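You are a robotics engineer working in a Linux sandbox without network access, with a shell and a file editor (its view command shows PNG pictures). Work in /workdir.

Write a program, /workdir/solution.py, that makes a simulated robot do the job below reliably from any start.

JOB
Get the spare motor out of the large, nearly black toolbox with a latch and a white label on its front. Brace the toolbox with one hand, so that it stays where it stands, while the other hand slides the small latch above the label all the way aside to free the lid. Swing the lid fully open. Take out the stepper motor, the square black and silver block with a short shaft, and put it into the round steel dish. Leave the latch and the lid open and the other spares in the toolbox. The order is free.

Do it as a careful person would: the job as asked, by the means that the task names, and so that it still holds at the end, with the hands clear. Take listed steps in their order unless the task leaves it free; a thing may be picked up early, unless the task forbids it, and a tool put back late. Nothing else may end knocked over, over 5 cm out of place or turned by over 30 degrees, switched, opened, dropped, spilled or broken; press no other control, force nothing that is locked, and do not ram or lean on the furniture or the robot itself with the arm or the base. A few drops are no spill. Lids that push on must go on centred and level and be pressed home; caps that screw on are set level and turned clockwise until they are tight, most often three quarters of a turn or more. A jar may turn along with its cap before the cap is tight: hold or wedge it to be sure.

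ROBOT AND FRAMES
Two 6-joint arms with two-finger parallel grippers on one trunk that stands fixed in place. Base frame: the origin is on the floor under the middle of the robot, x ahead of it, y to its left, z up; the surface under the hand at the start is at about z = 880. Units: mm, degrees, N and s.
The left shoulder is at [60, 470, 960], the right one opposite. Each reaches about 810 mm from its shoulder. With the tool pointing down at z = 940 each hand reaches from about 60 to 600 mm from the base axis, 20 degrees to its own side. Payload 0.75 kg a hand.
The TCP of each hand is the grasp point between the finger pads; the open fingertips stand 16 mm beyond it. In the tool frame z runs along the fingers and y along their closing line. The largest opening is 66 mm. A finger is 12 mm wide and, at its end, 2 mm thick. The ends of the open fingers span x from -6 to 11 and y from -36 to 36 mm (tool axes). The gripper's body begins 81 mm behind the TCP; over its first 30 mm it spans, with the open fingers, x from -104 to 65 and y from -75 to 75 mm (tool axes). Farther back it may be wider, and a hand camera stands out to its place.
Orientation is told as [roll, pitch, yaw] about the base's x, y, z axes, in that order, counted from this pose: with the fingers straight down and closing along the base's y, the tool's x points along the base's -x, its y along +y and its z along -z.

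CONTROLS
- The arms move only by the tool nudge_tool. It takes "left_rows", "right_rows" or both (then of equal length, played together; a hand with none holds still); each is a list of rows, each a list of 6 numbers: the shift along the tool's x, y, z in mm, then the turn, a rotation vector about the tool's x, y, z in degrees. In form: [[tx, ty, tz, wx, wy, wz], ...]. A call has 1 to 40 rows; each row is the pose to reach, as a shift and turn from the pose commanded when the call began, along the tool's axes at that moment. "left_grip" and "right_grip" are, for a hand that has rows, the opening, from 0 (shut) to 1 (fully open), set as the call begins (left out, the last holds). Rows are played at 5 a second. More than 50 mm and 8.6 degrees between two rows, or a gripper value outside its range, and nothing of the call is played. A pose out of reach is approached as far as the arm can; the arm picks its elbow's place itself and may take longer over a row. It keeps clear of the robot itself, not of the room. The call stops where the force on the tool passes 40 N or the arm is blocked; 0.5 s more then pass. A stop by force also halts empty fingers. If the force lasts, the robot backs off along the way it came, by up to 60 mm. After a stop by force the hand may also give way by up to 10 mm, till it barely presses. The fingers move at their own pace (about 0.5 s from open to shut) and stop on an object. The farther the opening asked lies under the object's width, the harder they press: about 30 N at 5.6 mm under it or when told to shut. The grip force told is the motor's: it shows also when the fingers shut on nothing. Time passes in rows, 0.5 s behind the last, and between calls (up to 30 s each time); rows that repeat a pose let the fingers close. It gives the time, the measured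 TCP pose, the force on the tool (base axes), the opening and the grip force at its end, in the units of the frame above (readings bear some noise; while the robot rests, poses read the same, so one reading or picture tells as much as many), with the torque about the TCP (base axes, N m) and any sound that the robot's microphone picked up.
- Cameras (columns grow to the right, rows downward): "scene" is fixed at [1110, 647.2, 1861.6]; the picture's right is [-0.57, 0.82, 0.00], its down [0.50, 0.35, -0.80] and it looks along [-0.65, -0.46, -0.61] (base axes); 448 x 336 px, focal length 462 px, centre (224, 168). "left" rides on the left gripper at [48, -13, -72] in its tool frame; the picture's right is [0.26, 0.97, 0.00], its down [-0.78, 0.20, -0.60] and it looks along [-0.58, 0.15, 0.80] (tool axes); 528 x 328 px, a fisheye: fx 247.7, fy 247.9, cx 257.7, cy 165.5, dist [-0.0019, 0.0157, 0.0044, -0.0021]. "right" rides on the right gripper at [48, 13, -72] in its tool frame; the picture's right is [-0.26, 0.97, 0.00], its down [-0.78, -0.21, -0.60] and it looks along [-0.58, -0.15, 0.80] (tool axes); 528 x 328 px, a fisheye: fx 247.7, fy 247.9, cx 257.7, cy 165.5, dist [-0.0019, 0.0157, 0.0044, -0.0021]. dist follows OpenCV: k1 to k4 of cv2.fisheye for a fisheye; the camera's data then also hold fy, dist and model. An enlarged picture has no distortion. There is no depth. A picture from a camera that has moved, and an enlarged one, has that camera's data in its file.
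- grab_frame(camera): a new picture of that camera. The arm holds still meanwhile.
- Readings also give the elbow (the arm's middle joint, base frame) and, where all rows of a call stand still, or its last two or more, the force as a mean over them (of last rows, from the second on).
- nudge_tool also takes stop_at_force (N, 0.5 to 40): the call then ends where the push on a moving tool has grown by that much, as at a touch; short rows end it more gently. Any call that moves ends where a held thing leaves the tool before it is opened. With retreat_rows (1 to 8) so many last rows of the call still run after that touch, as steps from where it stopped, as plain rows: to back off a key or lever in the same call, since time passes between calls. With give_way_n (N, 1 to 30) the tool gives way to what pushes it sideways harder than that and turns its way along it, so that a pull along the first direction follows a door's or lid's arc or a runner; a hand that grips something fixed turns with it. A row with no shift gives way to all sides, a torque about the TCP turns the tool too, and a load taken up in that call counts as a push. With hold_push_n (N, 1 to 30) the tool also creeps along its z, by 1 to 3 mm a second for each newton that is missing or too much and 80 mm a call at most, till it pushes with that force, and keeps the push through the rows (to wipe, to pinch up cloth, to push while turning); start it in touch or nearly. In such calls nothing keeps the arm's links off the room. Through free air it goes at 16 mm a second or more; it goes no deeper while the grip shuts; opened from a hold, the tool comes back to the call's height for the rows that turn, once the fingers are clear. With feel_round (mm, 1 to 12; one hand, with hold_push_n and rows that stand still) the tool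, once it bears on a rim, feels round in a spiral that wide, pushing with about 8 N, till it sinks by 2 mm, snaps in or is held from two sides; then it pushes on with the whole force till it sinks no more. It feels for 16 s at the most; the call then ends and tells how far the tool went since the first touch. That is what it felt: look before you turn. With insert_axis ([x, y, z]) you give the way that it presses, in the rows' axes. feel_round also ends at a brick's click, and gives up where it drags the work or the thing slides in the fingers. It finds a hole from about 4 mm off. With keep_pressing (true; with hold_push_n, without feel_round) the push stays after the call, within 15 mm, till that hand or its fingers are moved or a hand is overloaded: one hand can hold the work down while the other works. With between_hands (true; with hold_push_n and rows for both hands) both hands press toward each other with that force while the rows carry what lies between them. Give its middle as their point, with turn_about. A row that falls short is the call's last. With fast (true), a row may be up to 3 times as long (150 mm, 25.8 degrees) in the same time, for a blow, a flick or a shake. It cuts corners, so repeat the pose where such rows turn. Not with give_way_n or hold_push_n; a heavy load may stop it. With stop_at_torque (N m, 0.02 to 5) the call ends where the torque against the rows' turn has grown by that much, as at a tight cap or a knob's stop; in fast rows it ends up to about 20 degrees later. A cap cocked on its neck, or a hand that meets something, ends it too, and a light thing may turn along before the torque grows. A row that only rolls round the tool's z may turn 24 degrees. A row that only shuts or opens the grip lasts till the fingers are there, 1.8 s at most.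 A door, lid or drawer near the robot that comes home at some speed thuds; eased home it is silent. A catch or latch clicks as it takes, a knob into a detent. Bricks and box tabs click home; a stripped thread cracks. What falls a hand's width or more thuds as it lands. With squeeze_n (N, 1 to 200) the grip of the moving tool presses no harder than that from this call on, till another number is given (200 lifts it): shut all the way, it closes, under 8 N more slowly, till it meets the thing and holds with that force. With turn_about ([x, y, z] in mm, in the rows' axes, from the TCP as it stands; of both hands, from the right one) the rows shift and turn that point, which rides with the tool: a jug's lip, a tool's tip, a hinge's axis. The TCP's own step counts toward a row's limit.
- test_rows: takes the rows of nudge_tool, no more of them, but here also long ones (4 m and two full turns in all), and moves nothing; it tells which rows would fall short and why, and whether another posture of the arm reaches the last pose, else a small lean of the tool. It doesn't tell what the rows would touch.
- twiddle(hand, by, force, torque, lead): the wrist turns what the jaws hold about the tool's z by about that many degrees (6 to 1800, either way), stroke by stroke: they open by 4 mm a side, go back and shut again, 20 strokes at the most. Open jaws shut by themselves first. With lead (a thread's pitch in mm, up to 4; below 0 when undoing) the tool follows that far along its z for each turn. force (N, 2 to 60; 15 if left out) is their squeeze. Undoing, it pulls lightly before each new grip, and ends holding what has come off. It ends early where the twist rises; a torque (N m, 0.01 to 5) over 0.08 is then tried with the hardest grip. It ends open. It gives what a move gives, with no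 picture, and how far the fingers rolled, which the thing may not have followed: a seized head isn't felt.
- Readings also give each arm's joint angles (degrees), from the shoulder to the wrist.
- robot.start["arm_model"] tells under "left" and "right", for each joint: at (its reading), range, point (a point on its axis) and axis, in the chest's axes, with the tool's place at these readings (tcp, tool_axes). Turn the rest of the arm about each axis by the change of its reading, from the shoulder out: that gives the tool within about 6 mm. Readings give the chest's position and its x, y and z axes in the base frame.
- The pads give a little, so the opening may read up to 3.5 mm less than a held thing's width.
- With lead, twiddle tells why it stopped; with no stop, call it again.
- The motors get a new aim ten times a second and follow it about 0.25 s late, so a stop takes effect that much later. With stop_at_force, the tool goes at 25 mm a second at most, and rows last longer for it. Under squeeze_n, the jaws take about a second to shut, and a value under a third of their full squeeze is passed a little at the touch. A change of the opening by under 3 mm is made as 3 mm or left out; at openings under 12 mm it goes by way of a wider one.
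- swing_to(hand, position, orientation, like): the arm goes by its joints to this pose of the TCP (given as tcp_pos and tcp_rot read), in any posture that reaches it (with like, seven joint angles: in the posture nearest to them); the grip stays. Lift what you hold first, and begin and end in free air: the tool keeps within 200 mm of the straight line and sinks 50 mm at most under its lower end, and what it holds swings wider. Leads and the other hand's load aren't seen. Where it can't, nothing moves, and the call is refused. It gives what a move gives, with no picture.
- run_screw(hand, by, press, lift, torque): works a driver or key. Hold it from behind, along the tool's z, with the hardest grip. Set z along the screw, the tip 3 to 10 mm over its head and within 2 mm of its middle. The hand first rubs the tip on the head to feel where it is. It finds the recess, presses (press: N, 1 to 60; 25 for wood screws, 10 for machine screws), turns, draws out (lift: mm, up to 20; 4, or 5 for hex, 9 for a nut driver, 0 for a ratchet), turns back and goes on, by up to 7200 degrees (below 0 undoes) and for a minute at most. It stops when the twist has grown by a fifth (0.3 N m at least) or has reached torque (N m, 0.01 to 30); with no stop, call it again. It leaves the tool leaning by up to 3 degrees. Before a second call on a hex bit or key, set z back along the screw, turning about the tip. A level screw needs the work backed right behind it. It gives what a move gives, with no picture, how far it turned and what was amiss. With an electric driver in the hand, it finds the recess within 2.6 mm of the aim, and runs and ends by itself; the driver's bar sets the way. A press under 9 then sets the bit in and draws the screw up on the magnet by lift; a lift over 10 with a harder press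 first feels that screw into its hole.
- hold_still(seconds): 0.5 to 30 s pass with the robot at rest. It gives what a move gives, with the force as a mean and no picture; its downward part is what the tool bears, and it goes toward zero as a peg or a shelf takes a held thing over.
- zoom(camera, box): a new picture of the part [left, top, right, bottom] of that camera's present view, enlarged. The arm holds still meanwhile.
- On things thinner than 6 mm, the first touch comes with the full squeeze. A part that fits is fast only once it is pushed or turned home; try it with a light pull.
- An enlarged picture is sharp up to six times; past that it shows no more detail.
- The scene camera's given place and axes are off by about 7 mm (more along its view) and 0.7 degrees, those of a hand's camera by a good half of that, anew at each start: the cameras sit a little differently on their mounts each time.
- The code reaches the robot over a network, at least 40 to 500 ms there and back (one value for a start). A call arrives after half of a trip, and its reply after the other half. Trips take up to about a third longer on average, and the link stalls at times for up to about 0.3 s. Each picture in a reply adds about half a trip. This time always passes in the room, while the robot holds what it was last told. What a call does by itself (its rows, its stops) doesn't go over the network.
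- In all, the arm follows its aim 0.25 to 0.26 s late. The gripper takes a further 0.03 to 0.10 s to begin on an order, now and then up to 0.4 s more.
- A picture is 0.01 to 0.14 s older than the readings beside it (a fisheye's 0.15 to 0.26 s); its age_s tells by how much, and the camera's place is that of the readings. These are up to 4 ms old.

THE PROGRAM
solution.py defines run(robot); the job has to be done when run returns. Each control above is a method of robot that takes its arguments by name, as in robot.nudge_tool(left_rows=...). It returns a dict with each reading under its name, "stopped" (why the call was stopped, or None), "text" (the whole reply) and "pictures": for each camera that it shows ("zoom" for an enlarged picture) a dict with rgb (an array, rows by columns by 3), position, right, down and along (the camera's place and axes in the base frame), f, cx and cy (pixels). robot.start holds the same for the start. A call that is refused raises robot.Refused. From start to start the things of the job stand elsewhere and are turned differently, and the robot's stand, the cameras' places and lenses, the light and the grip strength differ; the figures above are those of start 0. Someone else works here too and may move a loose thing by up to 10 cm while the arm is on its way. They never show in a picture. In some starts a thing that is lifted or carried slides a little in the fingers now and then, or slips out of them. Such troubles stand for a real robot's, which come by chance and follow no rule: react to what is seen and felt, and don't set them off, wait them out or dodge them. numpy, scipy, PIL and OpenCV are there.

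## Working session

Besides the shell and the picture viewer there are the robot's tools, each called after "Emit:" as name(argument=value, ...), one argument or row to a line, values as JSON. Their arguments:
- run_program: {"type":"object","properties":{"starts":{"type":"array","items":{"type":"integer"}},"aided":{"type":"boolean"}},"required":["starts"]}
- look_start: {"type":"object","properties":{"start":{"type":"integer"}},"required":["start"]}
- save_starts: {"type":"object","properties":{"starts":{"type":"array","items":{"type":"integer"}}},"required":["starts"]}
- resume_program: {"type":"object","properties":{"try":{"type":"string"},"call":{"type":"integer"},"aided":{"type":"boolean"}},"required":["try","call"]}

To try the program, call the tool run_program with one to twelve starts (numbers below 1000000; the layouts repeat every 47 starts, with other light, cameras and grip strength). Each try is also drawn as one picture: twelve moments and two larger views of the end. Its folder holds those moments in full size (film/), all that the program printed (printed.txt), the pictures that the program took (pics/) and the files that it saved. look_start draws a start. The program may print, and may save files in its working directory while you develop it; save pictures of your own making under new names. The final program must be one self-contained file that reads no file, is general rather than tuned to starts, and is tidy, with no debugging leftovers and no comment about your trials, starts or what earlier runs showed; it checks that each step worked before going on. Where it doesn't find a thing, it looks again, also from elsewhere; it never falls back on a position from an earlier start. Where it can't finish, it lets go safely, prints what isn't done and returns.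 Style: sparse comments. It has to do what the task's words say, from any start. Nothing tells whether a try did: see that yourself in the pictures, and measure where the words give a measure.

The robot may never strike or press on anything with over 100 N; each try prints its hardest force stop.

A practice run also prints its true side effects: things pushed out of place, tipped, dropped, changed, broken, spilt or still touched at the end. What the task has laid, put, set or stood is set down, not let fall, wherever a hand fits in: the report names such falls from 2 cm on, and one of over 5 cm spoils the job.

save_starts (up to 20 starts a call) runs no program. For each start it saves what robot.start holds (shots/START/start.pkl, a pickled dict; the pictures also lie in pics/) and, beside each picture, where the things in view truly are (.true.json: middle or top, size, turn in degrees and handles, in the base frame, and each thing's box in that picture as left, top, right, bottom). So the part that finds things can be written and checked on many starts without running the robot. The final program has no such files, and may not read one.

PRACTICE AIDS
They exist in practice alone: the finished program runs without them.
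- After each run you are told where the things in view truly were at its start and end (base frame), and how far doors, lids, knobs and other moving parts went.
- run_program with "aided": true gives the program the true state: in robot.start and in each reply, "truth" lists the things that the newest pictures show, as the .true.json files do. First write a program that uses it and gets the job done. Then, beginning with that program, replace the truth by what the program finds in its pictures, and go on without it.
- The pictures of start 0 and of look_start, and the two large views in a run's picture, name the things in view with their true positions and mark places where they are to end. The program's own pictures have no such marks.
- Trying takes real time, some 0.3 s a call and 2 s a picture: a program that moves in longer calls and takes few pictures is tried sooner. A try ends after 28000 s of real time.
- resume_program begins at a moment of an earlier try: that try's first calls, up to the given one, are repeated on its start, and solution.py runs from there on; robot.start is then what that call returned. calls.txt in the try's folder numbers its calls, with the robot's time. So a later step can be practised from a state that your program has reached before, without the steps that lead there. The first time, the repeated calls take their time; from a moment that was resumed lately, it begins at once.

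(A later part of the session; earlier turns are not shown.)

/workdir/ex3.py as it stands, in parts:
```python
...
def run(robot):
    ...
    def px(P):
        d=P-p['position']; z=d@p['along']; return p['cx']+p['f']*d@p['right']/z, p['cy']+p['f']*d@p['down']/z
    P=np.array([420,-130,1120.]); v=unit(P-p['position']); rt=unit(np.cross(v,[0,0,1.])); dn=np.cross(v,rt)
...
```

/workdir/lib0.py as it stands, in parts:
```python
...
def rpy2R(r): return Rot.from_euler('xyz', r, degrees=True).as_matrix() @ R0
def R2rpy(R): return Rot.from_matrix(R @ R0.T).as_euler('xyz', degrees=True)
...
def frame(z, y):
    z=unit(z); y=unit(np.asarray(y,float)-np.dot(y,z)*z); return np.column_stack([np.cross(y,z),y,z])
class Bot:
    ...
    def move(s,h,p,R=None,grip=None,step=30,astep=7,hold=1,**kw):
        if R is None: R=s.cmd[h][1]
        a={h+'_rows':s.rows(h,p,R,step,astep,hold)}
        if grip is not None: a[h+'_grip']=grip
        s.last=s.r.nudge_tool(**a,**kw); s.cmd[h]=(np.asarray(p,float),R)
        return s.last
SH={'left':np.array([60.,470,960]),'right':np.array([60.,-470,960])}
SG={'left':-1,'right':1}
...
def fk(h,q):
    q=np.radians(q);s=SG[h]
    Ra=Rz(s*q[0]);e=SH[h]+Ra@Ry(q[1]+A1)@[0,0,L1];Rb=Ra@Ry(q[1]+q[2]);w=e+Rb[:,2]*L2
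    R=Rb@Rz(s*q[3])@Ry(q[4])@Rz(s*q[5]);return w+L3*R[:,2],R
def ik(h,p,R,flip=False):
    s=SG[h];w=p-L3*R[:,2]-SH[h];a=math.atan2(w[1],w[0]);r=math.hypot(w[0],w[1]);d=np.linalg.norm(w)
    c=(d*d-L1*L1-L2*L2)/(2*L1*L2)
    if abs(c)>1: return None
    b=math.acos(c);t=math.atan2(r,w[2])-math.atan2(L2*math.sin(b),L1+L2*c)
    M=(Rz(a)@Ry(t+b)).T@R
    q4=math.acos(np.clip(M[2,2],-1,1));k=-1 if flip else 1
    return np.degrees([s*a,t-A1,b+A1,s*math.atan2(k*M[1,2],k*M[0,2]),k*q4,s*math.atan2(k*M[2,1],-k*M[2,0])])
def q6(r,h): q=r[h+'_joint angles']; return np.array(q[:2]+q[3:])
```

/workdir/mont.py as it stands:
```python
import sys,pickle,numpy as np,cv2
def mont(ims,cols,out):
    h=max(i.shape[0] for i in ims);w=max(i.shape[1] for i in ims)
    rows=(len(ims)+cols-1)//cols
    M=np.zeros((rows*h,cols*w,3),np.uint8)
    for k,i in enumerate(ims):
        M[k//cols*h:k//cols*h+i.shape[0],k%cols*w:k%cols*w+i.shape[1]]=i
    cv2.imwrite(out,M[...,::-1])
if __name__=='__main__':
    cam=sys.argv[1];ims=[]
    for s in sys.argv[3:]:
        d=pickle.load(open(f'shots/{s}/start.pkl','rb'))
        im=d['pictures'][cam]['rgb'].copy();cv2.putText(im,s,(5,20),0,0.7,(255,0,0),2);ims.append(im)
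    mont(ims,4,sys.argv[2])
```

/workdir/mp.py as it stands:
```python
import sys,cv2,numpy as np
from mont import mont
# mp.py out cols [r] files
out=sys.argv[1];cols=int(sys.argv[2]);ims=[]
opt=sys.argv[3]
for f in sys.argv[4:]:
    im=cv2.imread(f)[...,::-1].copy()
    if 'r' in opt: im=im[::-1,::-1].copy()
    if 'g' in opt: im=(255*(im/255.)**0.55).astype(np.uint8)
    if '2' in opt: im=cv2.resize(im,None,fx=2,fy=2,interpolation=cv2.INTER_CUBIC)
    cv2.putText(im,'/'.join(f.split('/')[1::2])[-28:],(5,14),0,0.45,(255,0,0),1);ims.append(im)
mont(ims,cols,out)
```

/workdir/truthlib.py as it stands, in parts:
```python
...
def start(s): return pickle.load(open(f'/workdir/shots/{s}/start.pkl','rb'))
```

```bash
cd /workdir; ls runs/006_start1/ runs/006_start1/pics/*.png; python3 mp.py v/a.png 3 g $(ls runs/006_start1/pics/*zoom.png); python3 - <<'E'
import pickle,numpy as np,glob
np.set_printoptions(suppress=True,precision=1,linewidth=160)
L=pickle.load(open(glob.glob('runs/006_start1/**/log3.pkl',recursive=True)[0],'rb'))
for i,(qc,q,f,e) in enumerate(L[:78]):
    if i%13==0: print()
    print(qc,q-qc,f,e)
E
```

```text
runs/006_start1/pics/000_left.png
runs/006_start1/pics/000_right.png
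runs/006_start1/pics/000_scene.png
runs/006_start1/pics/002_zoom.png
runs/006_start1/pics/003_zoom.png
runs/006_start1/pics/006_zoom.png
runs/006_start1/pics/007_zoom.png
runs/006_start1/pics/009_zoom.png
runs/006_start1/pics/010_zoom.png
runs/006_start1/pics/013_zoom.png
runs/006_start1/pics/014_zoom.png
runs/006_start1/pics/016_zoom.png

runs/006_start1/:
calls.txt
film
film.png
log3.pkl
pics
printed.txt
solution.py

[10.5  7.  92.8 -7.9 70.3 38.7] [ 0.2  0.2  0.8  0.1 -0.2 -0.4] [-14.6, -2.1, -4.9] [-2.8  1.1 -5.4]
[10.4  7.3 92.3 -7.9 70.4 38.7] [ 0.2  0.3  0.7  0.1 -0.1 -0.4] [-14.4, -1.3, -5.9] [-2.7  1.6 -5.4]
[10.4  7.7 91.9 -7.8 70.5 38.6] [ 0.   0.3  0.6  0.  -0.2 -0.3] [-15.1, -2.7, -4.4] [-2.5  0.5 -5.4]
[10.3  8.1 91.4 -7.8 70.7 38.5] [ 0.1  0.1  0.5  0.  -0.1 -0.2] [-14.3, -1.3, -5.4] [-2.7  0.3 -4.3]
[10.2  8.6 90.6 -7.8 70.8 38.4] [ 0.2  0.3  0.6  0.  -0.1 -0.1] [-14.6, -2.0, -4.1] [-2.7  0.8 -5.3]
[10.2  9.2 89.9 -7.8 71.  38.3] [ 0.2  0.2  0.7 -0.  -0.1  0. ] [-14.7, -2.3, -5.3] [-3.   1.2 -5.3]
[10.1  9.9 88.8 -7.8 71.3 38.2] [ 0.1  0.3  0.7 -0.  -0.2  0.1] [-14.4, -1.6, -4.3] [-2.5  0.7 -5.6]
[10.2  9.2 89.9 -7.8 71.  38.3] [ 0.   1.1 -0.1 -0.   0.1 -0.1] [7.7, 1.4, 3.5] [ 0.5  0.3 -7.7]
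[10.2  8.6 90.6 -7.8 70.8 38.4] [-0.   1.7 -0.2  0.   0.3 -0.2] [10.2, 1.9, 3.2] [  0.9  -0.1 -10.7]
[10.3  8.1 91.4 -7.8 70.7 38.5] [-0.1  2.2 -0.3  0.   0.4 -0.2] [15.5, 1.6, 2.2] [  0.7  -1.  -15. ]
[10.4  7.5 92.1 -7.9 70.5 38.6] [-0.1  2.5 -0.2  0.1  0.4 -0.1] [17.8, 2.6, 1.5] [  0.6  -0.2 -17.1]
[10.5  7.  92.8 -7.9 70.3 38.7] [-0.2  2.3 -0.1  0.1  0.4 -0.2] [17.1, 2.3, 2.3] [  0.2  -0.7 -16.8]
[10.6  6.2 93.8 -7.9 70.1 38.9] [-0.1  2.4 -0.2  0.1  0.4 -0.2] [17.3, 1.9, 2.3] [  0.4  -0.6 -16.3]

[ 39.6 -21.6 117.4 -10.5  57.8  22.5] [-0.3  1.9 -0.3  0.5  0.5 -0.2] [10.7, 6.9, 5.0] [ 1.8  0.8 -9.3]
[ 39.9 -21.3 117.2 -10.6  57.9  23. ] [-0.2  1.5  0.   0.4  0.2 -0.5] [7.1, 4.9, 3.6] [ 1.   0.2 -8.8]
[ 40.3 -21.1 117.  -10.8  57.9  23.4] [-0.2  1.3  0.2  0.3  0.2 -0.3] [5.6, 3.5, 1.6] [-0.  -0.1 -8.8]
[ 40.7 -20.8 116.8 -11.   57.9  23.8] [-0.2  0.9  0.4  0.4  0.2 -0.3] [0.8, -1.1, -2.1] [-0.8 -0.8 -8.6]
[ 41.2 -20.4 116.5 -11.3  57.9  24.4] [-0.4  0.5  0.6  0.5  0.2 -0.5] [-3.7, -4.8, -5.9] [-1.4 -2.1 -7.9]
[ 41.7 -20.1 116.1 -11.6  58.   25. ] [-0.3  0.2  0.7  0.5  0.  -0.5] [-4.8, -5.6, -4.8] [-1.9 -2.4 -5.8]
[ 42.4 -19.5 115.7 -11.9  58.   25.8] [-0.4 -0.1  0.7  0.5 -0.  -0.5] [-6.2, -8.0, -5.4] [-2.  -2.8 -4.6]
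[ 41.7 -20.1 116.1 -11.6  58.   25. ] [-0.1  0.6  0.3  0.3  0.1 -0.3] [-1.7, 0.4, -1.0] [-0.9 -0.  -4.6]
[ 41.2 -20.4 116.5 -11.3  57.9  24.4] [-0.2  0.9 -0.1  0.4  0.2 -0.5] [4.3, 5.2, 4.7] [ 0.9  0.2 -5. ]
[ 40.7 -20.8 116.8 -11.   57.9  23.8] [ 0.   1.3 -0.2  0.2  0.2 -0.2] [6.8, 7.5, 4.4] [ 0.8  1.5 -6.8]
[ 40.1 -21.2 117.1 -10.7  57.9  23.2] [-0.   1.7 -0.1  0.2  0.1 -0.2] [8.4, 10.0, 4.7] [ 1.   1.7 -9.4]
[ 39.6 -21.6 117.4 -10.5  57.8  22.5] [ 0.   1.7 -0.2  0.3  0.2 -0.2] [9.3, 9.7, 3.6] [ 1.3  1.9 -8.4]
[ 38.9 -22.1 117.8 -10.1  57.8  21.7] [-0.1  1.7 -0.2  0.3  0.2 -0.2] [9.5, 9.0, 4.4] [ 1.1  1.6 -8.8]

[  0.3 -38.  124.    5.2  74.3 -15. ] [ 0.3  1.1 -0.1 -0.2 -0.1  0.2] [10.2, 1.5, 3.6] [ 2.3  0.3 -4.1]
[  0.3 -38.  123.6   5.2  74.7 -15. ] [ 0.1  1.   0.3 -0.2 -0.1  0.1] [7.4, 2.5, -2.1] [ 0.9 -0.1 -6.3]
[  0.3 -38.  123.2   5.2  75.1 -14.9] [ 0.   1.   0.6 -0.1 -0.1 -0.1] [3.3, 3.6, -7.7] [-0.3 -0.4 -8.2]
[  0.3 -37.9 122.8   5.2  75.4 -14.9] [ 0.   0.9  0.5 -0.1 -0.1 -0.1] [2.1, -1.5, -8.0] [ 0.  -0.4 -7.4]
[  0.3 -37.9 122.2   5.1  76.  -14.8] [ 0.   0.9  0.6 -0.  -0.3 -0.1] [0.9, -1.4, -8.7] [ 0.2 -0.3 -7.3]
[  0.3 -37.8 121.5   5.1  76.5 -14.8] [ 0.   0.8  0.7 -0.  -0.2 -0. ] [-0.2, -1.8, -7.5] [ 0.4 -0.2 -6.9]
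[  0.3 -37.7 120.7   5.1  77.3 -14.7] [ 0.   0.7  0.8 -0.  -0.2 -0.1] [1.2, 0.7, -8.7] [-0.3 -0.3 -7.4]
[  0.3 -37.8 121.5   5.1  76.5 -14.8] [ 0.   0.8 -0.1 -0.   0.4 -0. ] [4.7, -3.4, 6.6] [ 0.2 -0.3 -2.7]
[  0.3 -37.9 122.2   5.1  76.  -14.8] [ 0.   0.8 -0.1 -0.   0.4  0. ] [6.3, 0.0, 6.9] [ 0.3 -0.1 -3.1]
[  0.3 -37.9 122.8   5.2  75.4 -14.9] [ 0.   0.8 -0.3 -0.1  0.4  0.1] [5.9, -1.3, 6.6] [ 0.6 -0.3 -2.2]
[  0.3 -38.  123.4   5.2  74.9 -14.9] [ 0.   0.9 -0.3 -0.1  0.5  0.1] [8.2, -2.2, 7.3] [ 0.5 -0.2 -2.6]
[  0.3 -38.  124.    5.2  74.3 -15. ] [ 0.1  0.9 -0.2 -0.1  0.3  0.2] [6.7, -2.1, 7.0] [ 0.9 -0.1 -3. ]
[  0.3 -38.1 124.8   5.2  73.6 -15.1] [ 0.1  1.  -0.2 -0.1  0.4  0.3] [8.7, -1.6, 6.8] [ 0.3 -0.2 -3.3]

[ 30.2  -2.9  88.2   5.   76.4 -15.5] [-0.3 -0.   0.6 -0.1  0.   0. ] [-12.1, -7.0, -10.0] [-0.6 -3.6 -3.8]
[ 30.1  -2.6  87.8   5.1  76.4 -15.7] [-0.2 -0.1  0.9 -0.2 -0.   0.1] [-10.9, -7.8, -6.9] [-2.2 -3.  -4.1]
[ 29.9  -2.2  87.4   5.1  76.5 -15.9] [ 0.   0.   0.7 -0.1 -0.   0.1] [-11.4, -5.7, -7.9] [-1.8 -1.3 -4.6]
[ 29.7  -1.9  87.    5.2  76.6 -16. ] [ 0.2  0.1  0.7 -0.2 -0.1  0.2] [-12.3, -6.0, -8.6] [-1.8 -0.3 -4.9]
[ 29.5  -1.4  86.4   5.3  76.7 -16.3] [ 0.2  0.1  0.7 -0.2 -0.1  0.1] [-11.5, -4.8, -8.9] [-2.1 -0.5 -4.2]
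[ 29.2  -0.9  85.8   5.3  76.8 -16.5] [ 0.2  0.2  0.7 -0.2 -0.2  0.1] [-12.2, -5.2, -8.2] [-1.7  0.  -4.8]
[ 28.9  -0.2  85.    5.4  77.  -16.8] [ 0.2  0.1  0.9 -0.2 -0.3  0. ] [-12.4, -5.1, -8.5] [-2.  -0.1 -5.6]
[ 29.2  -0.9  85.8   5.3  76.8 -16.5] [-0.   0.8  0.1 -0.1 -0.1 -0.2] [4.8, 1.2, 4.9] [ 1.8  0.2 -5.7]
[ 29.5  -1.4  86.4   5.3  76.7 -16.3] [-0.1  1.3 -0.2 -0.1  0.  -0.1] [8.4, 3.4, 4.7] [ 3.2  0.8 -7.6]
[ 29.7  -1.9  87.    5.2  76.6 -16. ] [-0.   1.8 -0.2  0.   0.1 -0.1] [11.9, 5.4, 5.1] [  3.7   1.8 -11.2]
[ 30.   -2.4  87.6   5.1  76.5 -15.8] [-0.2  2.1 -0.1  0.   0.2 -0.2] [15.2, 7.3, 5.8] [  4.2   1.  -14.2]
[ 30.2  -2.9  88.2   5.   76.4 -15.5] [-0.1  2.2 -0.2 -0.   0.3 -0.2] [14.4, 7.7, 6.4] [  4.    1.2 -13.9]
[ 30.6  -3.5  88.9   4.9  76.3 -15.2] [-0.2  2.1 -0.2  0.1  0.4 -0.2] [14.8, 8.4, 6.6] [  3.8   0.8 -13.6]

[  6.9   3.   98.6   9.   55.9 -22.1] [ 0.4  0.4 -0.5 -0.5  0.7  0.3] [-0.7, 1.3, 6.8] [-1.   2.  -0.3]
[  7.2   3.1  98.5   8.8  55.8 -21.7] [ 0.1  0.4 -0.4 -0.2  0.7  0. ] [1.6, -0.9, 6.8] [-0.8 -0.1 -1.4]
[  7.5   3.1  98.4   8.7  55.8 -21.4] [-0.   0.4 -0.2 -0.2  0.6  0.2] [-1.2, -1.5, 5.5] [-0.9 -0.4 -1.8]
[  7.8   3.2  98.4   8.6  55.8 -21. ] [-0.   0.3 -0.2 -0.2  0.6  0.1] [-4.1, -1.9, 3.0] [-1.  -1.  -2.1]
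[  8.3   3.2  98.3   8.3  55.7 -20.5] [-0.2  0.4 -0.1 -0.1  0.7 -0. ] [-5.6, -2.0, 2.1] [-1.6 -1.9 -3.2]
[  8.8   3.3  98.2   8.1  55.7 -19.9] [-0.2  0.4  0.  -0.1  0.6  0. ] [-2.9, -1.7, 3.5] [-2.1 -1.8 -3.4]
[  9.4   3.4  98.    7.8  55.6 -19.2] [-0.2  0.3  0.2 -0.1  0.7 -0.1] [-6.7, -2.9, 1.6] [-2.7 -2.  -3.5]
[  8.8   3.3  98.2   8.1  55.7 -19.9] [ 0.2  0.4  0.  -0.3  0.6  0.3] [-7.7, -0.2, 2.0] [-2.1  0.3 -3.5]
[  8.3   3.2  98.3   8.3  55.7 -20.5] [ 0.3  0.5 -0.1 -0.4  0.5  0.5] [-2.7, 1.0, 2.5] [-1.6  1.  -3.8]
[  7.8   3.2  98.4   8.6  55.8 -21. ] [ 0.3  0.5 -0.2 -0.4  0.4  0.4] [1.1, 0.9, 5.2] [-0.7  0.9 -4.1]
[  7.4   3.1  98.5   8.8  55.8 -21.6] [ 0.3  0.7 -0.3 -0.4  0.4  0.5] [0.0, 1.7, 3.5] [-0.4  1.3 -4.1]
[  6.9   3.   98.6   9.   55.9 -22.1] [ 0.3  0.8 -0.3 -0.4  0.3  0.4] [4.6, 2.1, 5.5] [-0.2  1.5 -4.8]
[  6.3   2.9  98.7   9.3  56.  -22.8] [ 0.2  0.9 -0.3 -0.4  0.2  0.3] [5.4, 2.3, 3.5] [ 0.3  0.6 -5.4]

[  6.  -20.4 110.6  21.5  67.3 -45.9] [-0.2  1.9 -0.4 -0.1  0.1 -0.2] [13.0, 3.6, 3.4] [ 4.9 -1.  -7.8]
[  6.  -20.4 110.2  21.4  67.7 -45.7] [-0.2  1.9 -0.   0.1  0.  -0.3] [8.6, 0.5, -2.6] [  4.1  -0.7 -10.3]
[  6.  -20.4 109.8  21.4  68.  -45.6] [-0.2  1.8  0.4  0.1 -0.  -0.3] [2.5, -0.2, -8.5] [  3.   -0.9 -12.5]
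[  6.  -20.4 109.5  21.3  68.4 -45.4] [-0.2  1.8  0.2  0.1 -0.1 -0.3] [2.0, -0.1, -7.7] [  3.5  -0.5 -11.6]
[  6.  -20.4 108.9  21.2  68.9 -45.2] [-0.2  1.8  0.5  0.1 -0.1 -0.2] [2.3, -0.4, -7.7] [  2.8  -0.8 -13.3]
[  6.  -20.3 108.3  21.2  69.4 -45. ] [-0.2  1.6  0.7  0.1 -0.1 -0.2] [3.0, -0.1, -8.2] [  2.3  -0.8 -13.8]
[  6.  -20.3 107.5  21.1  70.2 -44.7] [-0.2  1.6  0.7  0.1 -0.2 -0.4] [3.7, 0.8, -8.3] [  2.3  -0.6 -13.4]
[  6.  -20.3 108.3  21.2  69.4 -45. ] [-0.1  1.6 -0.1  0.   0.4 -0. ] [11.4, -0.9, 5.9] [ 2.8 -0.1 -8.6]
[  6.  -20.4 108.9  21.2  68.9 -45.2] [-0.   1.7 -0.2 -0.   0.4  0.2] [12.1, -0.5, 6.4] [ 2.7 -0.3 -8.4]
[  6.  -20.4 109.5  21.3  68.4 -45.4] [-0.   1.6 -0.2 -0.1  0.4  0.2] [12.2, 0.4, 6.2] [ 2.8 -0.5 -8.7]
[  6.  -20.4 110.   21.4  67.8 -45.7] [-0.   1.6 -0.3 -0.2  0.6  0.3] [12.1, 1.0, 6.4] [ 2.4 -0.5 -7.7]
[  6.  -20.4 110.6  21.5  67.3 -45.9] [-0.   1.6 -0.3 -0.2  0.6  0.2] [12.5, 0.0, 6.6] [ 2.1 -0.4 -8. ]
[  6.  -20.4 111.4  21.6  66.6 -46.2] [-0.   1.6 -0.4 -0.2  0.7  0.3] [13.9, 0.1, 5.6] [ 1.8 -0.6 -7.5]
```

View /workdir/v/a.png

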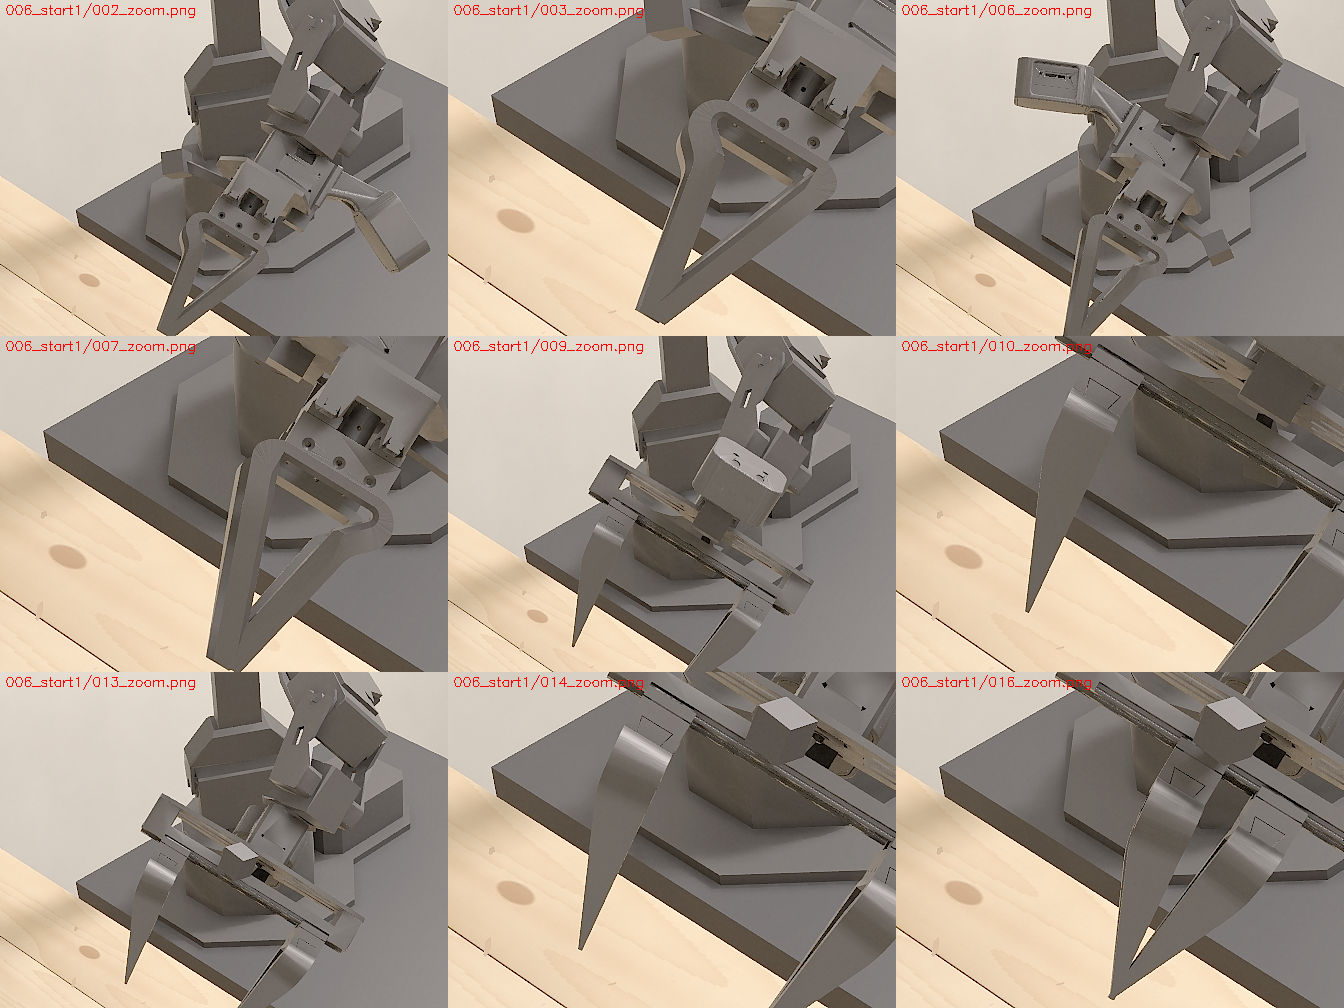

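```bash
cd /workdir; cat > rect.py <<'E'
import json,numpy as np,cv2
from lib0 import *
from mont import mont
def load(f):
    j=json.load(open(f+'.json'));j={k:(np.array(v) if isinstance(v,list) else v) for k,v in j.items()};j['rgb']=cv2.imread(f+'.png')[...,::-1];return j
def proj(j,P):
    d=P-j['position'];z=d@j['along'];return np.stack([j['cx']+j['f']*(d@j['right'])/z-.5,j['cy']+j['f']*(d@j['down'])/z-.5],-1)
def rect(j,O,a,b,ra,rb,s,grid=10,gam=.55):
    U,V=np.meshgrid(np.arange(ra[0],ra[1],1/s),np.arange(rb[0],rb[1],1/s))
    uv=proj(j,O+U[...,None]*a+V[...,None]*b).astype(np.float32)
    im=cv2.remap(np.ascontiguousarray(j['rgb']),uv[...,0],uv[...,1],cv2.INTER_CUBIC);im=(255*(im/255.)**gam).astype(np.uint8)
    o=im.copy()
    for x in range(ra[0],ra[1],grid):
        cv2.line(o,(int((x-ra[0])*s),0),(int((x-ra[0])*s),9999),(255,0,0) if x==0 else (0,255,255),1)
        if x%(2*grid)==0: cv2.putText(im,str(x),(int((x-ra[0])*s),10),0,.35,(0,0,255),1)
    for x in range(rb[0],rb[1],grid):
        cv2.line(o,(0,int((x-rb[0])*s)),(9999,int((x-rb[0])*s)),(255,0,0) if x==0 else (0,255,255),1)
        if x%(2*grid)==0: cv2.putText(im,str(x),(0,int((x-rb[0])*s)),0,.35,(0,0,255),1)
    return cv2.addWeighted(im,.75,o,.25,0)
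if __name__=='__main__':
    D='runs/006_start1/pics/'
    P=np.array([420.3,-129.5,1112.8]);ims=[]
    R=rpy2R([44.7,-27.9,-61.0]);ims.append(rect(load(D+'006_zoom'),P,R[:,0],R[:,2],(-120,80),(-220,30),3))
    ims.append(rect(load(D+'002_zoom'),P,-R[:,0],R[:,2],(-120,80),(-220,30),3))
    R=rpy2R([-36.4,-38.9,53.3]);ims.append(rect(load(D+'009_zoom'),P,R[:,1],R[:,2],(-100,100),(-220,30),3))
    R=rpy2R([44.7,-27.9,-61.0]);ims.append(rect(load(D+'007_zoom'),P+33*R[:,1],R[:,0],R[:,2],(-50,50),(-90,30),6))
    R=rpy2R([36.4,38.7,-126.7]);ims.append(rect(load(D+'014_zoom'),P,R[:,1],R[:,2],(-90,10),(-90,30),6))
    ims.append(rect(load(D+'016_zoom'),P,R[:,1],R[:,2],(-50,50),(-90,30),6))
    mont(ims,3,'v/a.png')
E
python3 rect.py
```

```text
(no output)
```

View /workdir/v/a.png

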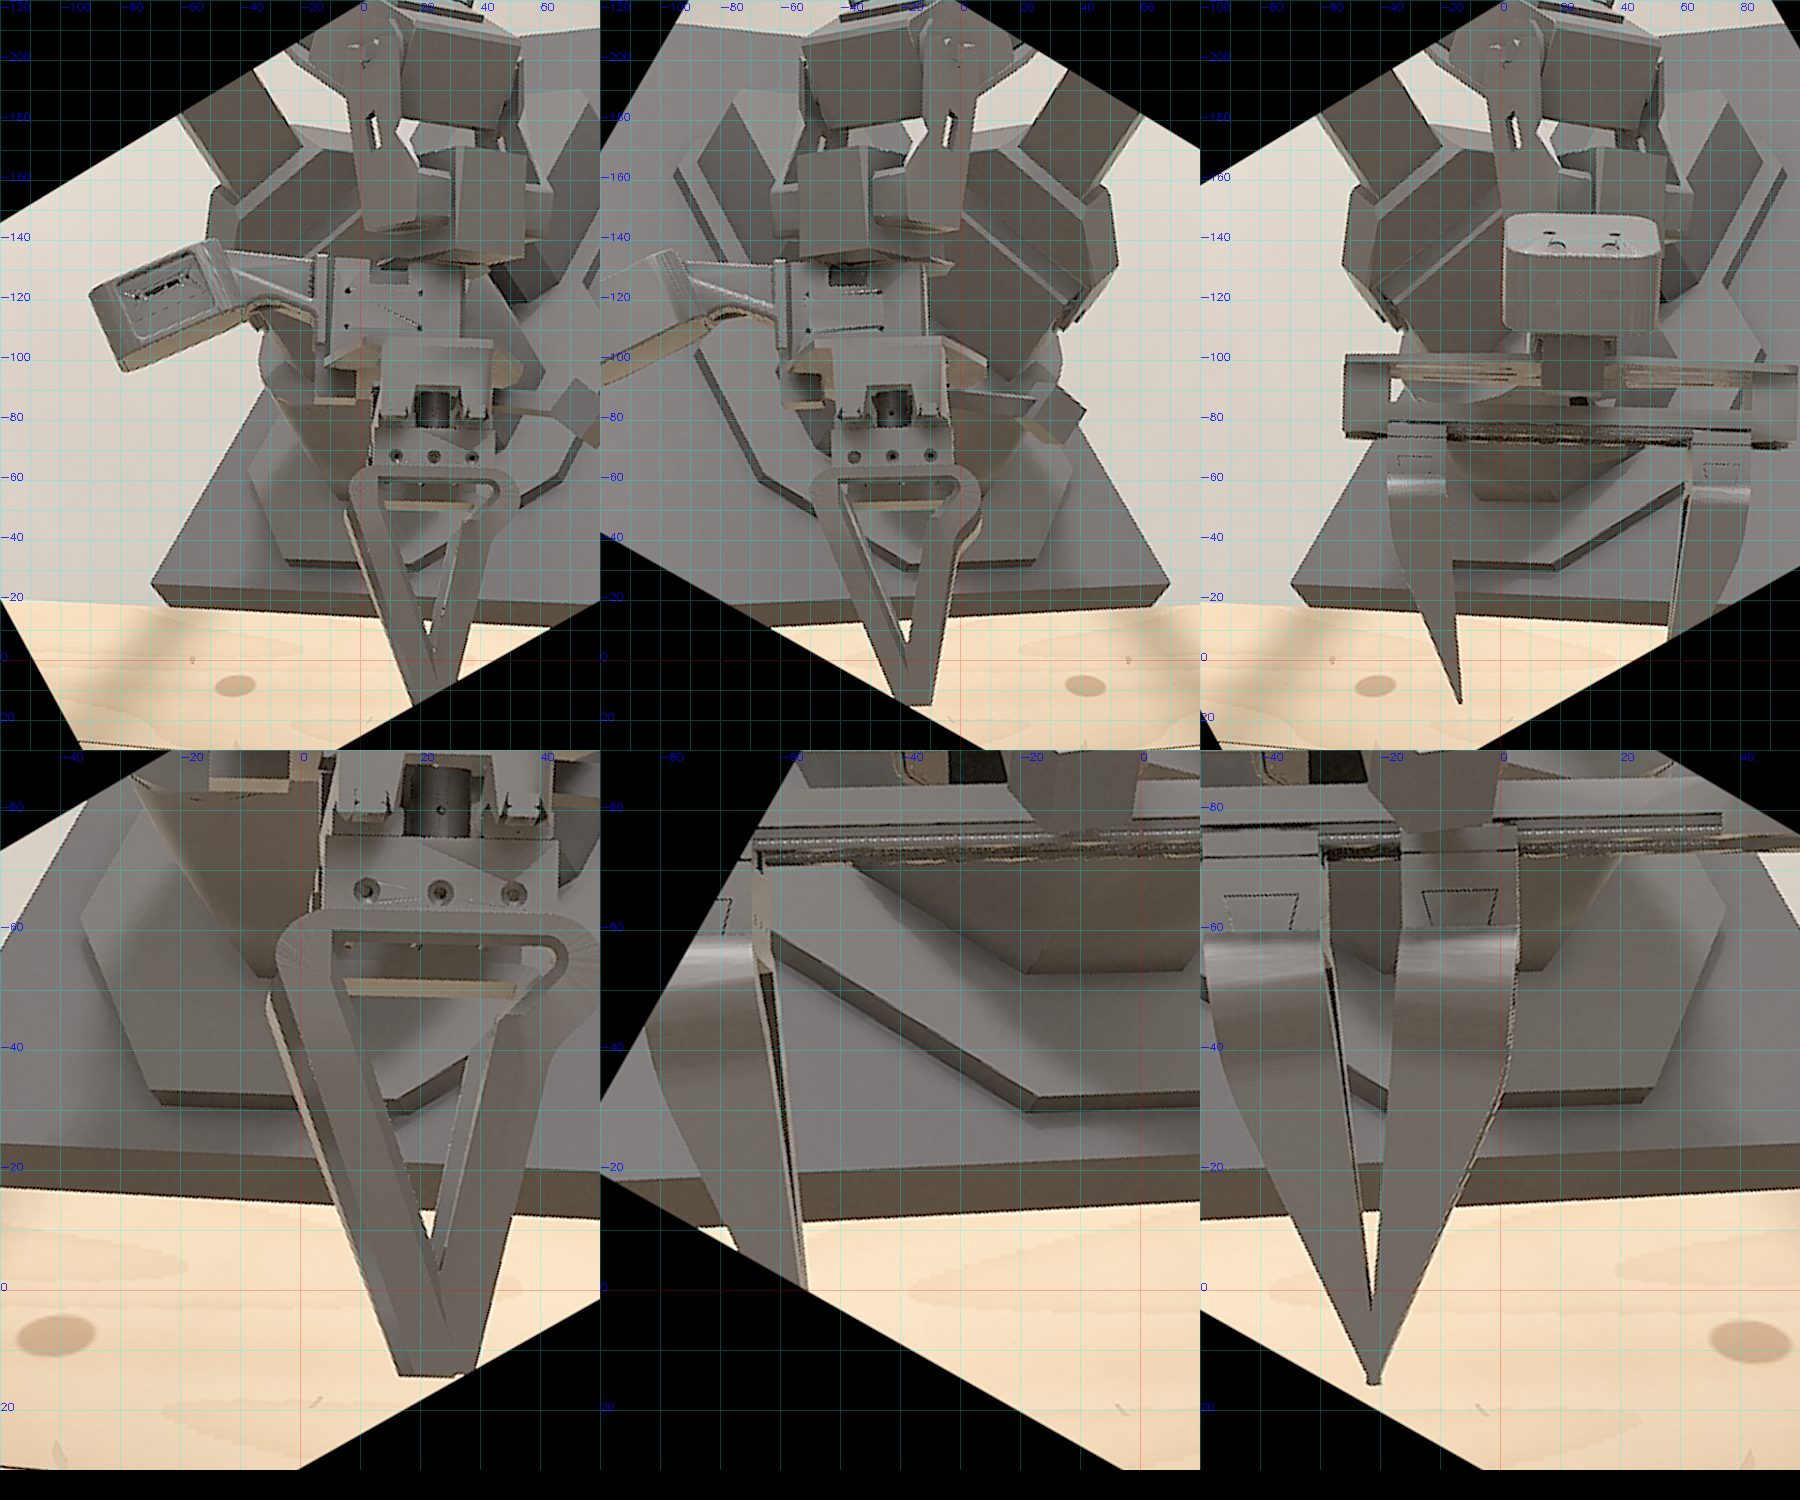

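```bash
cd /workdir; cat > ex4.py <<'E'
import pickle
def run(robot):
    b=Bot(robot); log=[]
    rng=np.random.default_rng(int(robot.start['pictures']['scene']['position'][0])%1000)
    for h in('left','right'):
        robot.zoom(camera=h,box=[150,60,360,170])
    for h in('left','right'):
        s=SG[h]
        for i in range(7):
            while True:
                az=s*np.radians(rng.uniform(25,60));rr=rng.uniform(350,740)
                P1=SH[h]+[rr*math.cos(az),rr*math.sin(az),rng.uniform(110,150)]
                az+=rng.uniform(-.5,.5);d=np.radians(rng.uniform(30,80))
                R1=frame([math.cos(az)*math.cos(d),math.sin(az)*math.cos(d),-math.sin(d)],[-math.sin(az),math.cos(az),0])
                q=ik(h,P1,R1)
                if q is not None and q[2]>32 and 25<q[4]<115 and P1[0]<600 and abs(q[3])<80: break
            try: b.last=robot.swing_to(hand=h,position=list(P1),orientation=list(R2rpy(R1)))
            except robot.Refused as e: print(e); continue
            b.cmd[h]=(P1,R1)
            if abs(q6(b.last,h)-q).max()>10: print('other posture',q,q6(b.last,h)); continue
            sg=rng.choice([-1,1],6);sg[2]=-sg[1] if rng.random()<.7 else sg[1]
            for k in [1,-1,1]:
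                qc=q+k*sg*[1,2,2,2,2,2]; q0=q6(b.last,h)
                b.move(h,*fk(h,qc),step=10,astep=2,hold=0); log.append((h,qc,q6(b.last,h),q6(b.last,h)-q0,b.last[h+'_ft_force'],b.last[h+'_ft_torque']))
        robot.swing_to(hand=h,position=[300,SH[h][1],1160],orientation=[0,0,0])
    pickle.dump(log,open('log4.pkl','wb'))
E
cat lib0.py ex4.py > solution.py
```

```text
(no output)
```

Emit:
run_program(
  starts=[2,3,4,5,6,7],
  aided=true,
)

```text
start 2: the program ran to its end; ended at 83 s after 60 calls; force stops 0; side effects: none; picture: runs/007_start2/film.png
truly, at the start (base frame, mm): spares case middle [439.0, -57.0, 924.0], turned 19.0 degrees; spares case latch middle [462.0, -124.0, 965.0], slid to 0.0 (shut 0.0, open 26.0); spares case lid middle [438.0, -55.0, 977.0], turned to -0.0 degrees (shut 0.0, open 96.0); steel parts dish middle [288.0, 200.0, 901.0], turned -92.0 degrees; frame corner middle [440.0, 300.0, 889.0], turned -90.0 degrees; glass wash jar middle [540.0, 470.0, 925.0], turned -90.0 degrees; wire brush middle [540.0, 690.0, 900.0], turned -87.0 degrees; empty spool middle [655.0, 535.0, 903.0], turned -82.0 degrees
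truly, at the end (base frame, mm): spares case middle [439.0, -57.0, 924.0], turned 19.0 degrees; spares case latch middle [462.0, -124.0, 965.0], slid to 0.0 (shut 0.0, open 26.0); spares case lid middle [438.0, -55.0, 977.0], turned to -0.0 degrees (shut 0.0, open 96.0); steel parts dish middle [288.0, 200.0, 901.0], turned -92.0 degrees; frame corner middle [440.0, 300.0, 889.0], turned -90.0 degrees; glass wash jar middle [540.0, 470.0, 925.0], turned -90.0 degrees; wire brush middle [540.0, 690.0, 900.0], turned -87.0 degrees; empty spool middle [655.0, 535.0, 903.0], turned -82.0 degrees; printer door middle [743.0, -471.0, 1053.0], turned to 57.1 degrees (shut 0.0, open 100.0)
truly, parts that move: spares case latch slides from 0 (shut) to 26 (open) mm: 0 at the start, 0 to 0 on the way, 0 at the end; spares case lid turns from 0 (shut) to 96 (open) degrees: -0 at the start, -0 to -0 on the way, -0 at the end; frame corner screw turns from 0 (shut) to 1440 (open) degrees: -0 at the start, -0 to -0 on the way, -0 at the end; filament dryer dial turns from 0 (shut) to 180 (open) degrees: 0 at the start, 0 to 0 on the way, 0 at the end; filament dryer lid turns from 0 (shut) to 105 (open) degrees: -0 at the start, -0 to -0 on the way, -0 at the end; printer door turns from 0 (shut) to 100 (open) degrees: 57.1 at the start, 57.1 to 57.1 on the way, 57.1 at the end; left belt tension knob turns from 0 (shut) to 180 (open) degrees: 180 at the start, 180 to 180 on the way, 180 at the end; side camera turns from -40 (shut) to 40 (open) degrees: -0 at the start, -0 to -0 on the way, -0 at the end

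start 3: the program ran to its end; ended at 83 s after 60 calls; force stops 0; side effects: none; picture: runs/007_start3/film.png
truly, at the start (base frame, mm): spares case middle [579.0, -120.0, 924.0], turned -42.0 degrees; spares case latch middle [532.0, -173.0, 965.0], slid to 0.0 (shut 0.0, open 26.0); spares case lid middle [581.0, -118.0, 977.0], turned to -0.0 degrees (shut 0.0, open 96.0); steel parts dish middle [426.0, 245.0, 901.0], turned 25.0 degrees; glass wash jar middle [590.0, 520.0, 925.0], turned -90.0 degrees
truly, at the end (base frame, mm): spares case middle [579.0, -120.0, 924.0], turned -42.0 degrees; spares case latch middle [532.0, -173.0, 965.0], slid to 0.0 (shut 0.0, open 26.0); spares case lid middle [581.0, -118.0, 977.0], turned to -0.0 degrees (shut 0.0, open 96.0); steel parts dish middle [426.0, 245.0, 901.0], turned 25.0 degrees; glass wash jar middle [590.0, 520.0, 925.0], turned -90.0 degrees
truly, parts that move: spares case latch slides from 0 (shut) to 26 (open) mm: 0 at the start, 0 to 0 on the way, 0 at the end; spares case lid turns from 0 (shut) to 96 (open) degrees: -0 at the start, -0 to -0 on the way, -0 at the end; filament dryer dial turns from 0 (shut) to 180 (open) degrees: 0 at the start, 0 to 0 on the way, 0 at the end; printer door turns from 0 (shut) to 100 (open) degrees: 57.1 at the start, 57.1 to 57.1 on the way, 57.1 at the end; side camera turns from -40 (shut) to 40 (open) degrees: -0 at the start, -0 to -0 on the way, -0 at the end; printer menu dial turns from 0 (shut) to 240 (open) degrees: 0 at the start, 0 to 0 on the way, 0 at the end

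start 4: the program ran to its end; ended at 95 s after 60 calls; force stops 0; side effects: none; picture: runs/007_start4/film.png
truly, at the start (base frame, mm): spares case middle [374.0, -75.0, 924.0], turned -72.0 degrees; spares case latch middle [307.0, -97.0, 965.0], slid to 0.0 (shut 0.0, open 26.0); spares case lid middle [376.0, -74.0, 977.0], turned to -0.0 degrees (shut 0.0, open 96.0); steel parts dish middle [329.0, 223.0, 901.0], turned -158.0 degrees; glass wash jar middle [540.0, 420.0, 925.0], turned -90.0 degrees; wire brush middle [540.0, 640.0, 900.0], turned -87.0 degrees; frame corner screw middle [552.0, 272.0, 902.0], turned to 0.0 degrees (shut 0.0, open 1440.0); frame corner middle [583.0, 250.0, 889.0], turned -90.0 degrees; empty spool middle [655.0, 485.0, 903.0], turned -82.0 degrees
truly, at the end (base frame, mm): spares case middle [374.0, -75.0, 924.0], turned -72.0 degrees; spares case latch middle [307.0, -97.0, 965.0], slid to 0.0 (shut 0.0, open 26.0); spares case lid middle [376.0, -74.0, 977.0], turned to -0.0 degrees (shut 0.0, open 96.0); steel parts dish middle [329.0, 223.0, 901.0], turned -158.0 degrees; glass wash jar middle [540.0, 420.0, 925.0], turned -90.0 degrees; wire brush middle [540.0, 640.0, 900.0], turned -87.0 degrees; frame corner screw middle [552.0, 272.0, 902.0], turned to 0.0 degrees (shut 0.0, open 1440.0); frame corner middle [583.0, 250.0, 889.0], turned -90.0 degrees; empty spool middle [655.0, 485.0, 903.0], turned -82.0 degrees
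truly, parts that move: spares case latch slides from 0 (shut) to 26 (open) mm: 0 at the start, 0 to 0 on the way, 0 at the end; spares case lid turns from 0 (shut) to 96 (open) degrees: -0 at the start, -0 to -0 on the way, -0 at the end; frame corner screw turns from 0 (shut) to 1440 (open) degrees: 0 at the start, 0 to 0 on the way, 0 at the end; filament dryer dial turns from 0 (shut) to 180 (open) degrees: 0 at the start, 0 to 0 on the way, 0 at the end; filament dryer lid turns from 0 (shut) to 105 (open) degrees: -0 at the start, -0 to -0 on the way, -0 at the end

start 5: the program ran to its end; ended at 97 s after 60 calls; force stops 0; side effects: none; picture: runs/007_start5/film.png
truly, at the start (base frame, mm): spares case middle [541.0, -82.0, 924.0], turned -99.0 degrees; spares case latch middle [471.0, -71.0, 965.0], slid to 0.0 (shut 0.0, open 26.0); spares case lid middle [544.0, -82.0, 977.0], turned to -0.0 degrees (shut 0.0, open 96.0); steel parts dish middle [418.0, 209.0, 901.0], turned -64.0 degrees; glass wash jar middle [590.0, 470.0, 925.0], turned -90.0 degrees; wire brush middle [590.0, 690.0, 900.0], turned -87.0 degrees
truly, at the end (base frame, mm): spares case middle [541.0, -82.0, 924.0], turned -99.0 degrees; spares case latch middle [471.0, -71.0, 965.0], slid to 0.0 (shut 0.0, open 26.0); spares case lid middle [544.0, -82.0, 977.0], turned to -0.0 degrees (shut 0.0, open 96.0); steel parts dish middle [418.0, 209.0, 901.0], turned -64.0 degrees; glass wash jar middle [590.0, 470.0, 925.0], turned -90.0 degrees; wire brush middle [590.0, 690.0, 900.0], turned -87.0 degrees
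truly, parts that move: spares case latch slides from 0 (shut) to 26 (open) mm: 0 at the start, 0 to 0 on the way, 0 at the end; spares case lid turns from 0 (shut) to 96 (open) degrees: -0 at the start, -0 to -0 on the way, -0 at the end; frame corner screw turns from 0 (shut) to 1440 (open) degrees: 0 at the start, 0 to 0 on the way, 0 at the end; filament dryer dial turns from 0 (shut) to 180 (open) degrees: 0 at the start, 0 to 0 on the way, 0 at the end; filament dryer lid turns from 0 (shut) to 105 (open) degrees: -0 at the start, -0 to -0 on the way, -0 at the end; left belt tension knob turns from 0 (shut) to 180 (open) degrees: 180 at the start, 180 to 180 on the way, 180 at the end; printer door turns from 0 (shut) to 100 (open) degrees: 57.1 at the start, 57.1 to 57.1 on the way, 57.1 at the end; side camera turns from -40 (shut) to 40 (open) degrees: -0 at the start, -0 to -0 on the way, -0 at the end

start 6: the program ran to its end; ended at 105 s after 60 calls; force stops 0; side effects: none; picture: runs/007_start6/film.png
truly, at the start (base frame, mm): spares case middle [505.0, -157.0, 924.0], turned -44.0 degrees; spares case latch middle [456.0, -208.0, 965.0], slid to 0.0 (shut 0.0, open 26.0); spares case lid middle [506.0, -155.0, 977.0], turned to -0.0 degrees (shut 0.0, open 96.0); steel parts dish middle [359.0, 109.0, 901.0], turned -84.0 degrees; glass wash jar middle [590.0, 520.0, 925.0], turned -90.0 degrees; frame corner middle [601.0, 283.0, 889.0], turned -90.0 degrees
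truly, at the end (base frame, mm): spares case middle [505.0, -157.0, 924.0], turned -44.0 degrees; spares case latch middle [456.0, -208.0, 965.0], slid to 0.0 (shut 0.0, open 26.0); spares case lid middle [506.0, -155.0, 977.0], turned to -0.0 degrees (shut 0.0, open 96.0); steel parts dish middle [359.0, 109.0, 901.0], turned -84.0 degrees; glass wash jar middle [590.0, 520.0, 925.0], turned -90.0 degrees; frame corner screw middle [570.0, 305.0, 902.0], turned to -0.0 degrees (shut 0.0, open 1440.0); frame corner middle [601.0, 283.0, 889.0], turned -90.0 degrees
truly, parts that move: spares case latch slides from 0 (shut) to 26 (open) mm: 0 at the start, 0 to 0 on the way, 0 at the end; spares case lid turns from 0 (shut) to 96 (open) degrees: -0 at the start, -0 to -0 on the way, -0 at the end; filament dryer dial turns from 0 (shut) to 180 (open) degrees: 0 at the start, 0 to 0 on the way, 0 at the end; printer door turns from 0 (shut) to 100 (open) degrees: 57.1 at the start, 57.1 to 57.1 on the way, 57.1 at the end; side camera turns from -40 (shut) to 40 (open) degrees: -0 at the start, -0 to -0 on the way, -0 at the end; printer menu dial turns from 0 (shut) to 240 (open) degrees: 0 at the start, 0 to 0 on the way, 0 at the end; frame corner screw turns from 0 (shut) to 1440 (open) degrees: -0 at the start, -0 to -0 on the way, -0 at the end

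start 7: the program ran to its end; ended at 89 s after 60 calls; force stops 0; side effects: none; picture: runs/007_start7/film.png
truly, at the start (base frame, mm): spares case middle [363.0, -60.0, 924.0], turned -131.0 degrees; spares case latch middle [309.0, -13.0, 965.0], slid to 0.0 (shut 0.0, open 26.0); spares case lid middle [365.0, -61.0, 977.0], turned to -0.0 degrees (shut 0.0, open 96.0); steel parts dish middle [319.0, 266.0, 901.0], turned -38.0 degrees; glass wash jar middle [540.0, 520.0, 925.0], turned -90.0 degrees; frame corner middle [551.0, 229.0, 889.0], turned -90.0 degrees; wire brush middle [540.0, 740.0, 900.0], turned -87.0 degrees
truly, at the end (base frame, mm): spares case middle [363.0, -60.0, 924.0], turned -131.0 degrees; spares case latch middle [309.0, -13.0, 965.0], slid to 0.0 (shut 0.0, open 26.0); spares case lid middle [365.0, -61.0, 977.0], turned to -0.0 degrees (shut 0.0, open 96.0); steel parts dish middle [319.0, 266.0, 901.0], turned -38.0 degrees; glass wash jar middle [540.0, 520.0, 925.0], turned -90.0 degrees; frame corner middle [551.0, 229.0, 889.0], turned -90.0 degrees; wire brush middle [540.0, 740.0, 900.0], turned -87.0 degrees; empty spool middle [655.0, 585.0, 903.0], turned -82.0 degrees
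truly, parts that move: spares case latch slides from 0 (shut) to 26 (open) mm: 0 at the start, 0 to 0 on the way, 0 at the end; spares case lid turns from 0 (shut) to 96 (open) degrees: -0 at the start, -0 to -0 on the way, -0 at the end; filament dryer dial turns from 0 (shut) to 180 (open) degrees: 0 at the start, 0 to 0 on the way, 0 at the end; printer door turns from 0 (shut) to 100 (open) degrees: 57.1 at the start, 57.1 to 57.1 on the way, 57.1 at the end; side camera turns from -40 (shut) to 40 (open) degrees: -0 at the start, -0 to -0 on the way, -0 at the end; printer menu dial turns from 0 (shut) to 240 (open) degrees: 0 at the start, 0 to 0 on the way, 0 at the end
```

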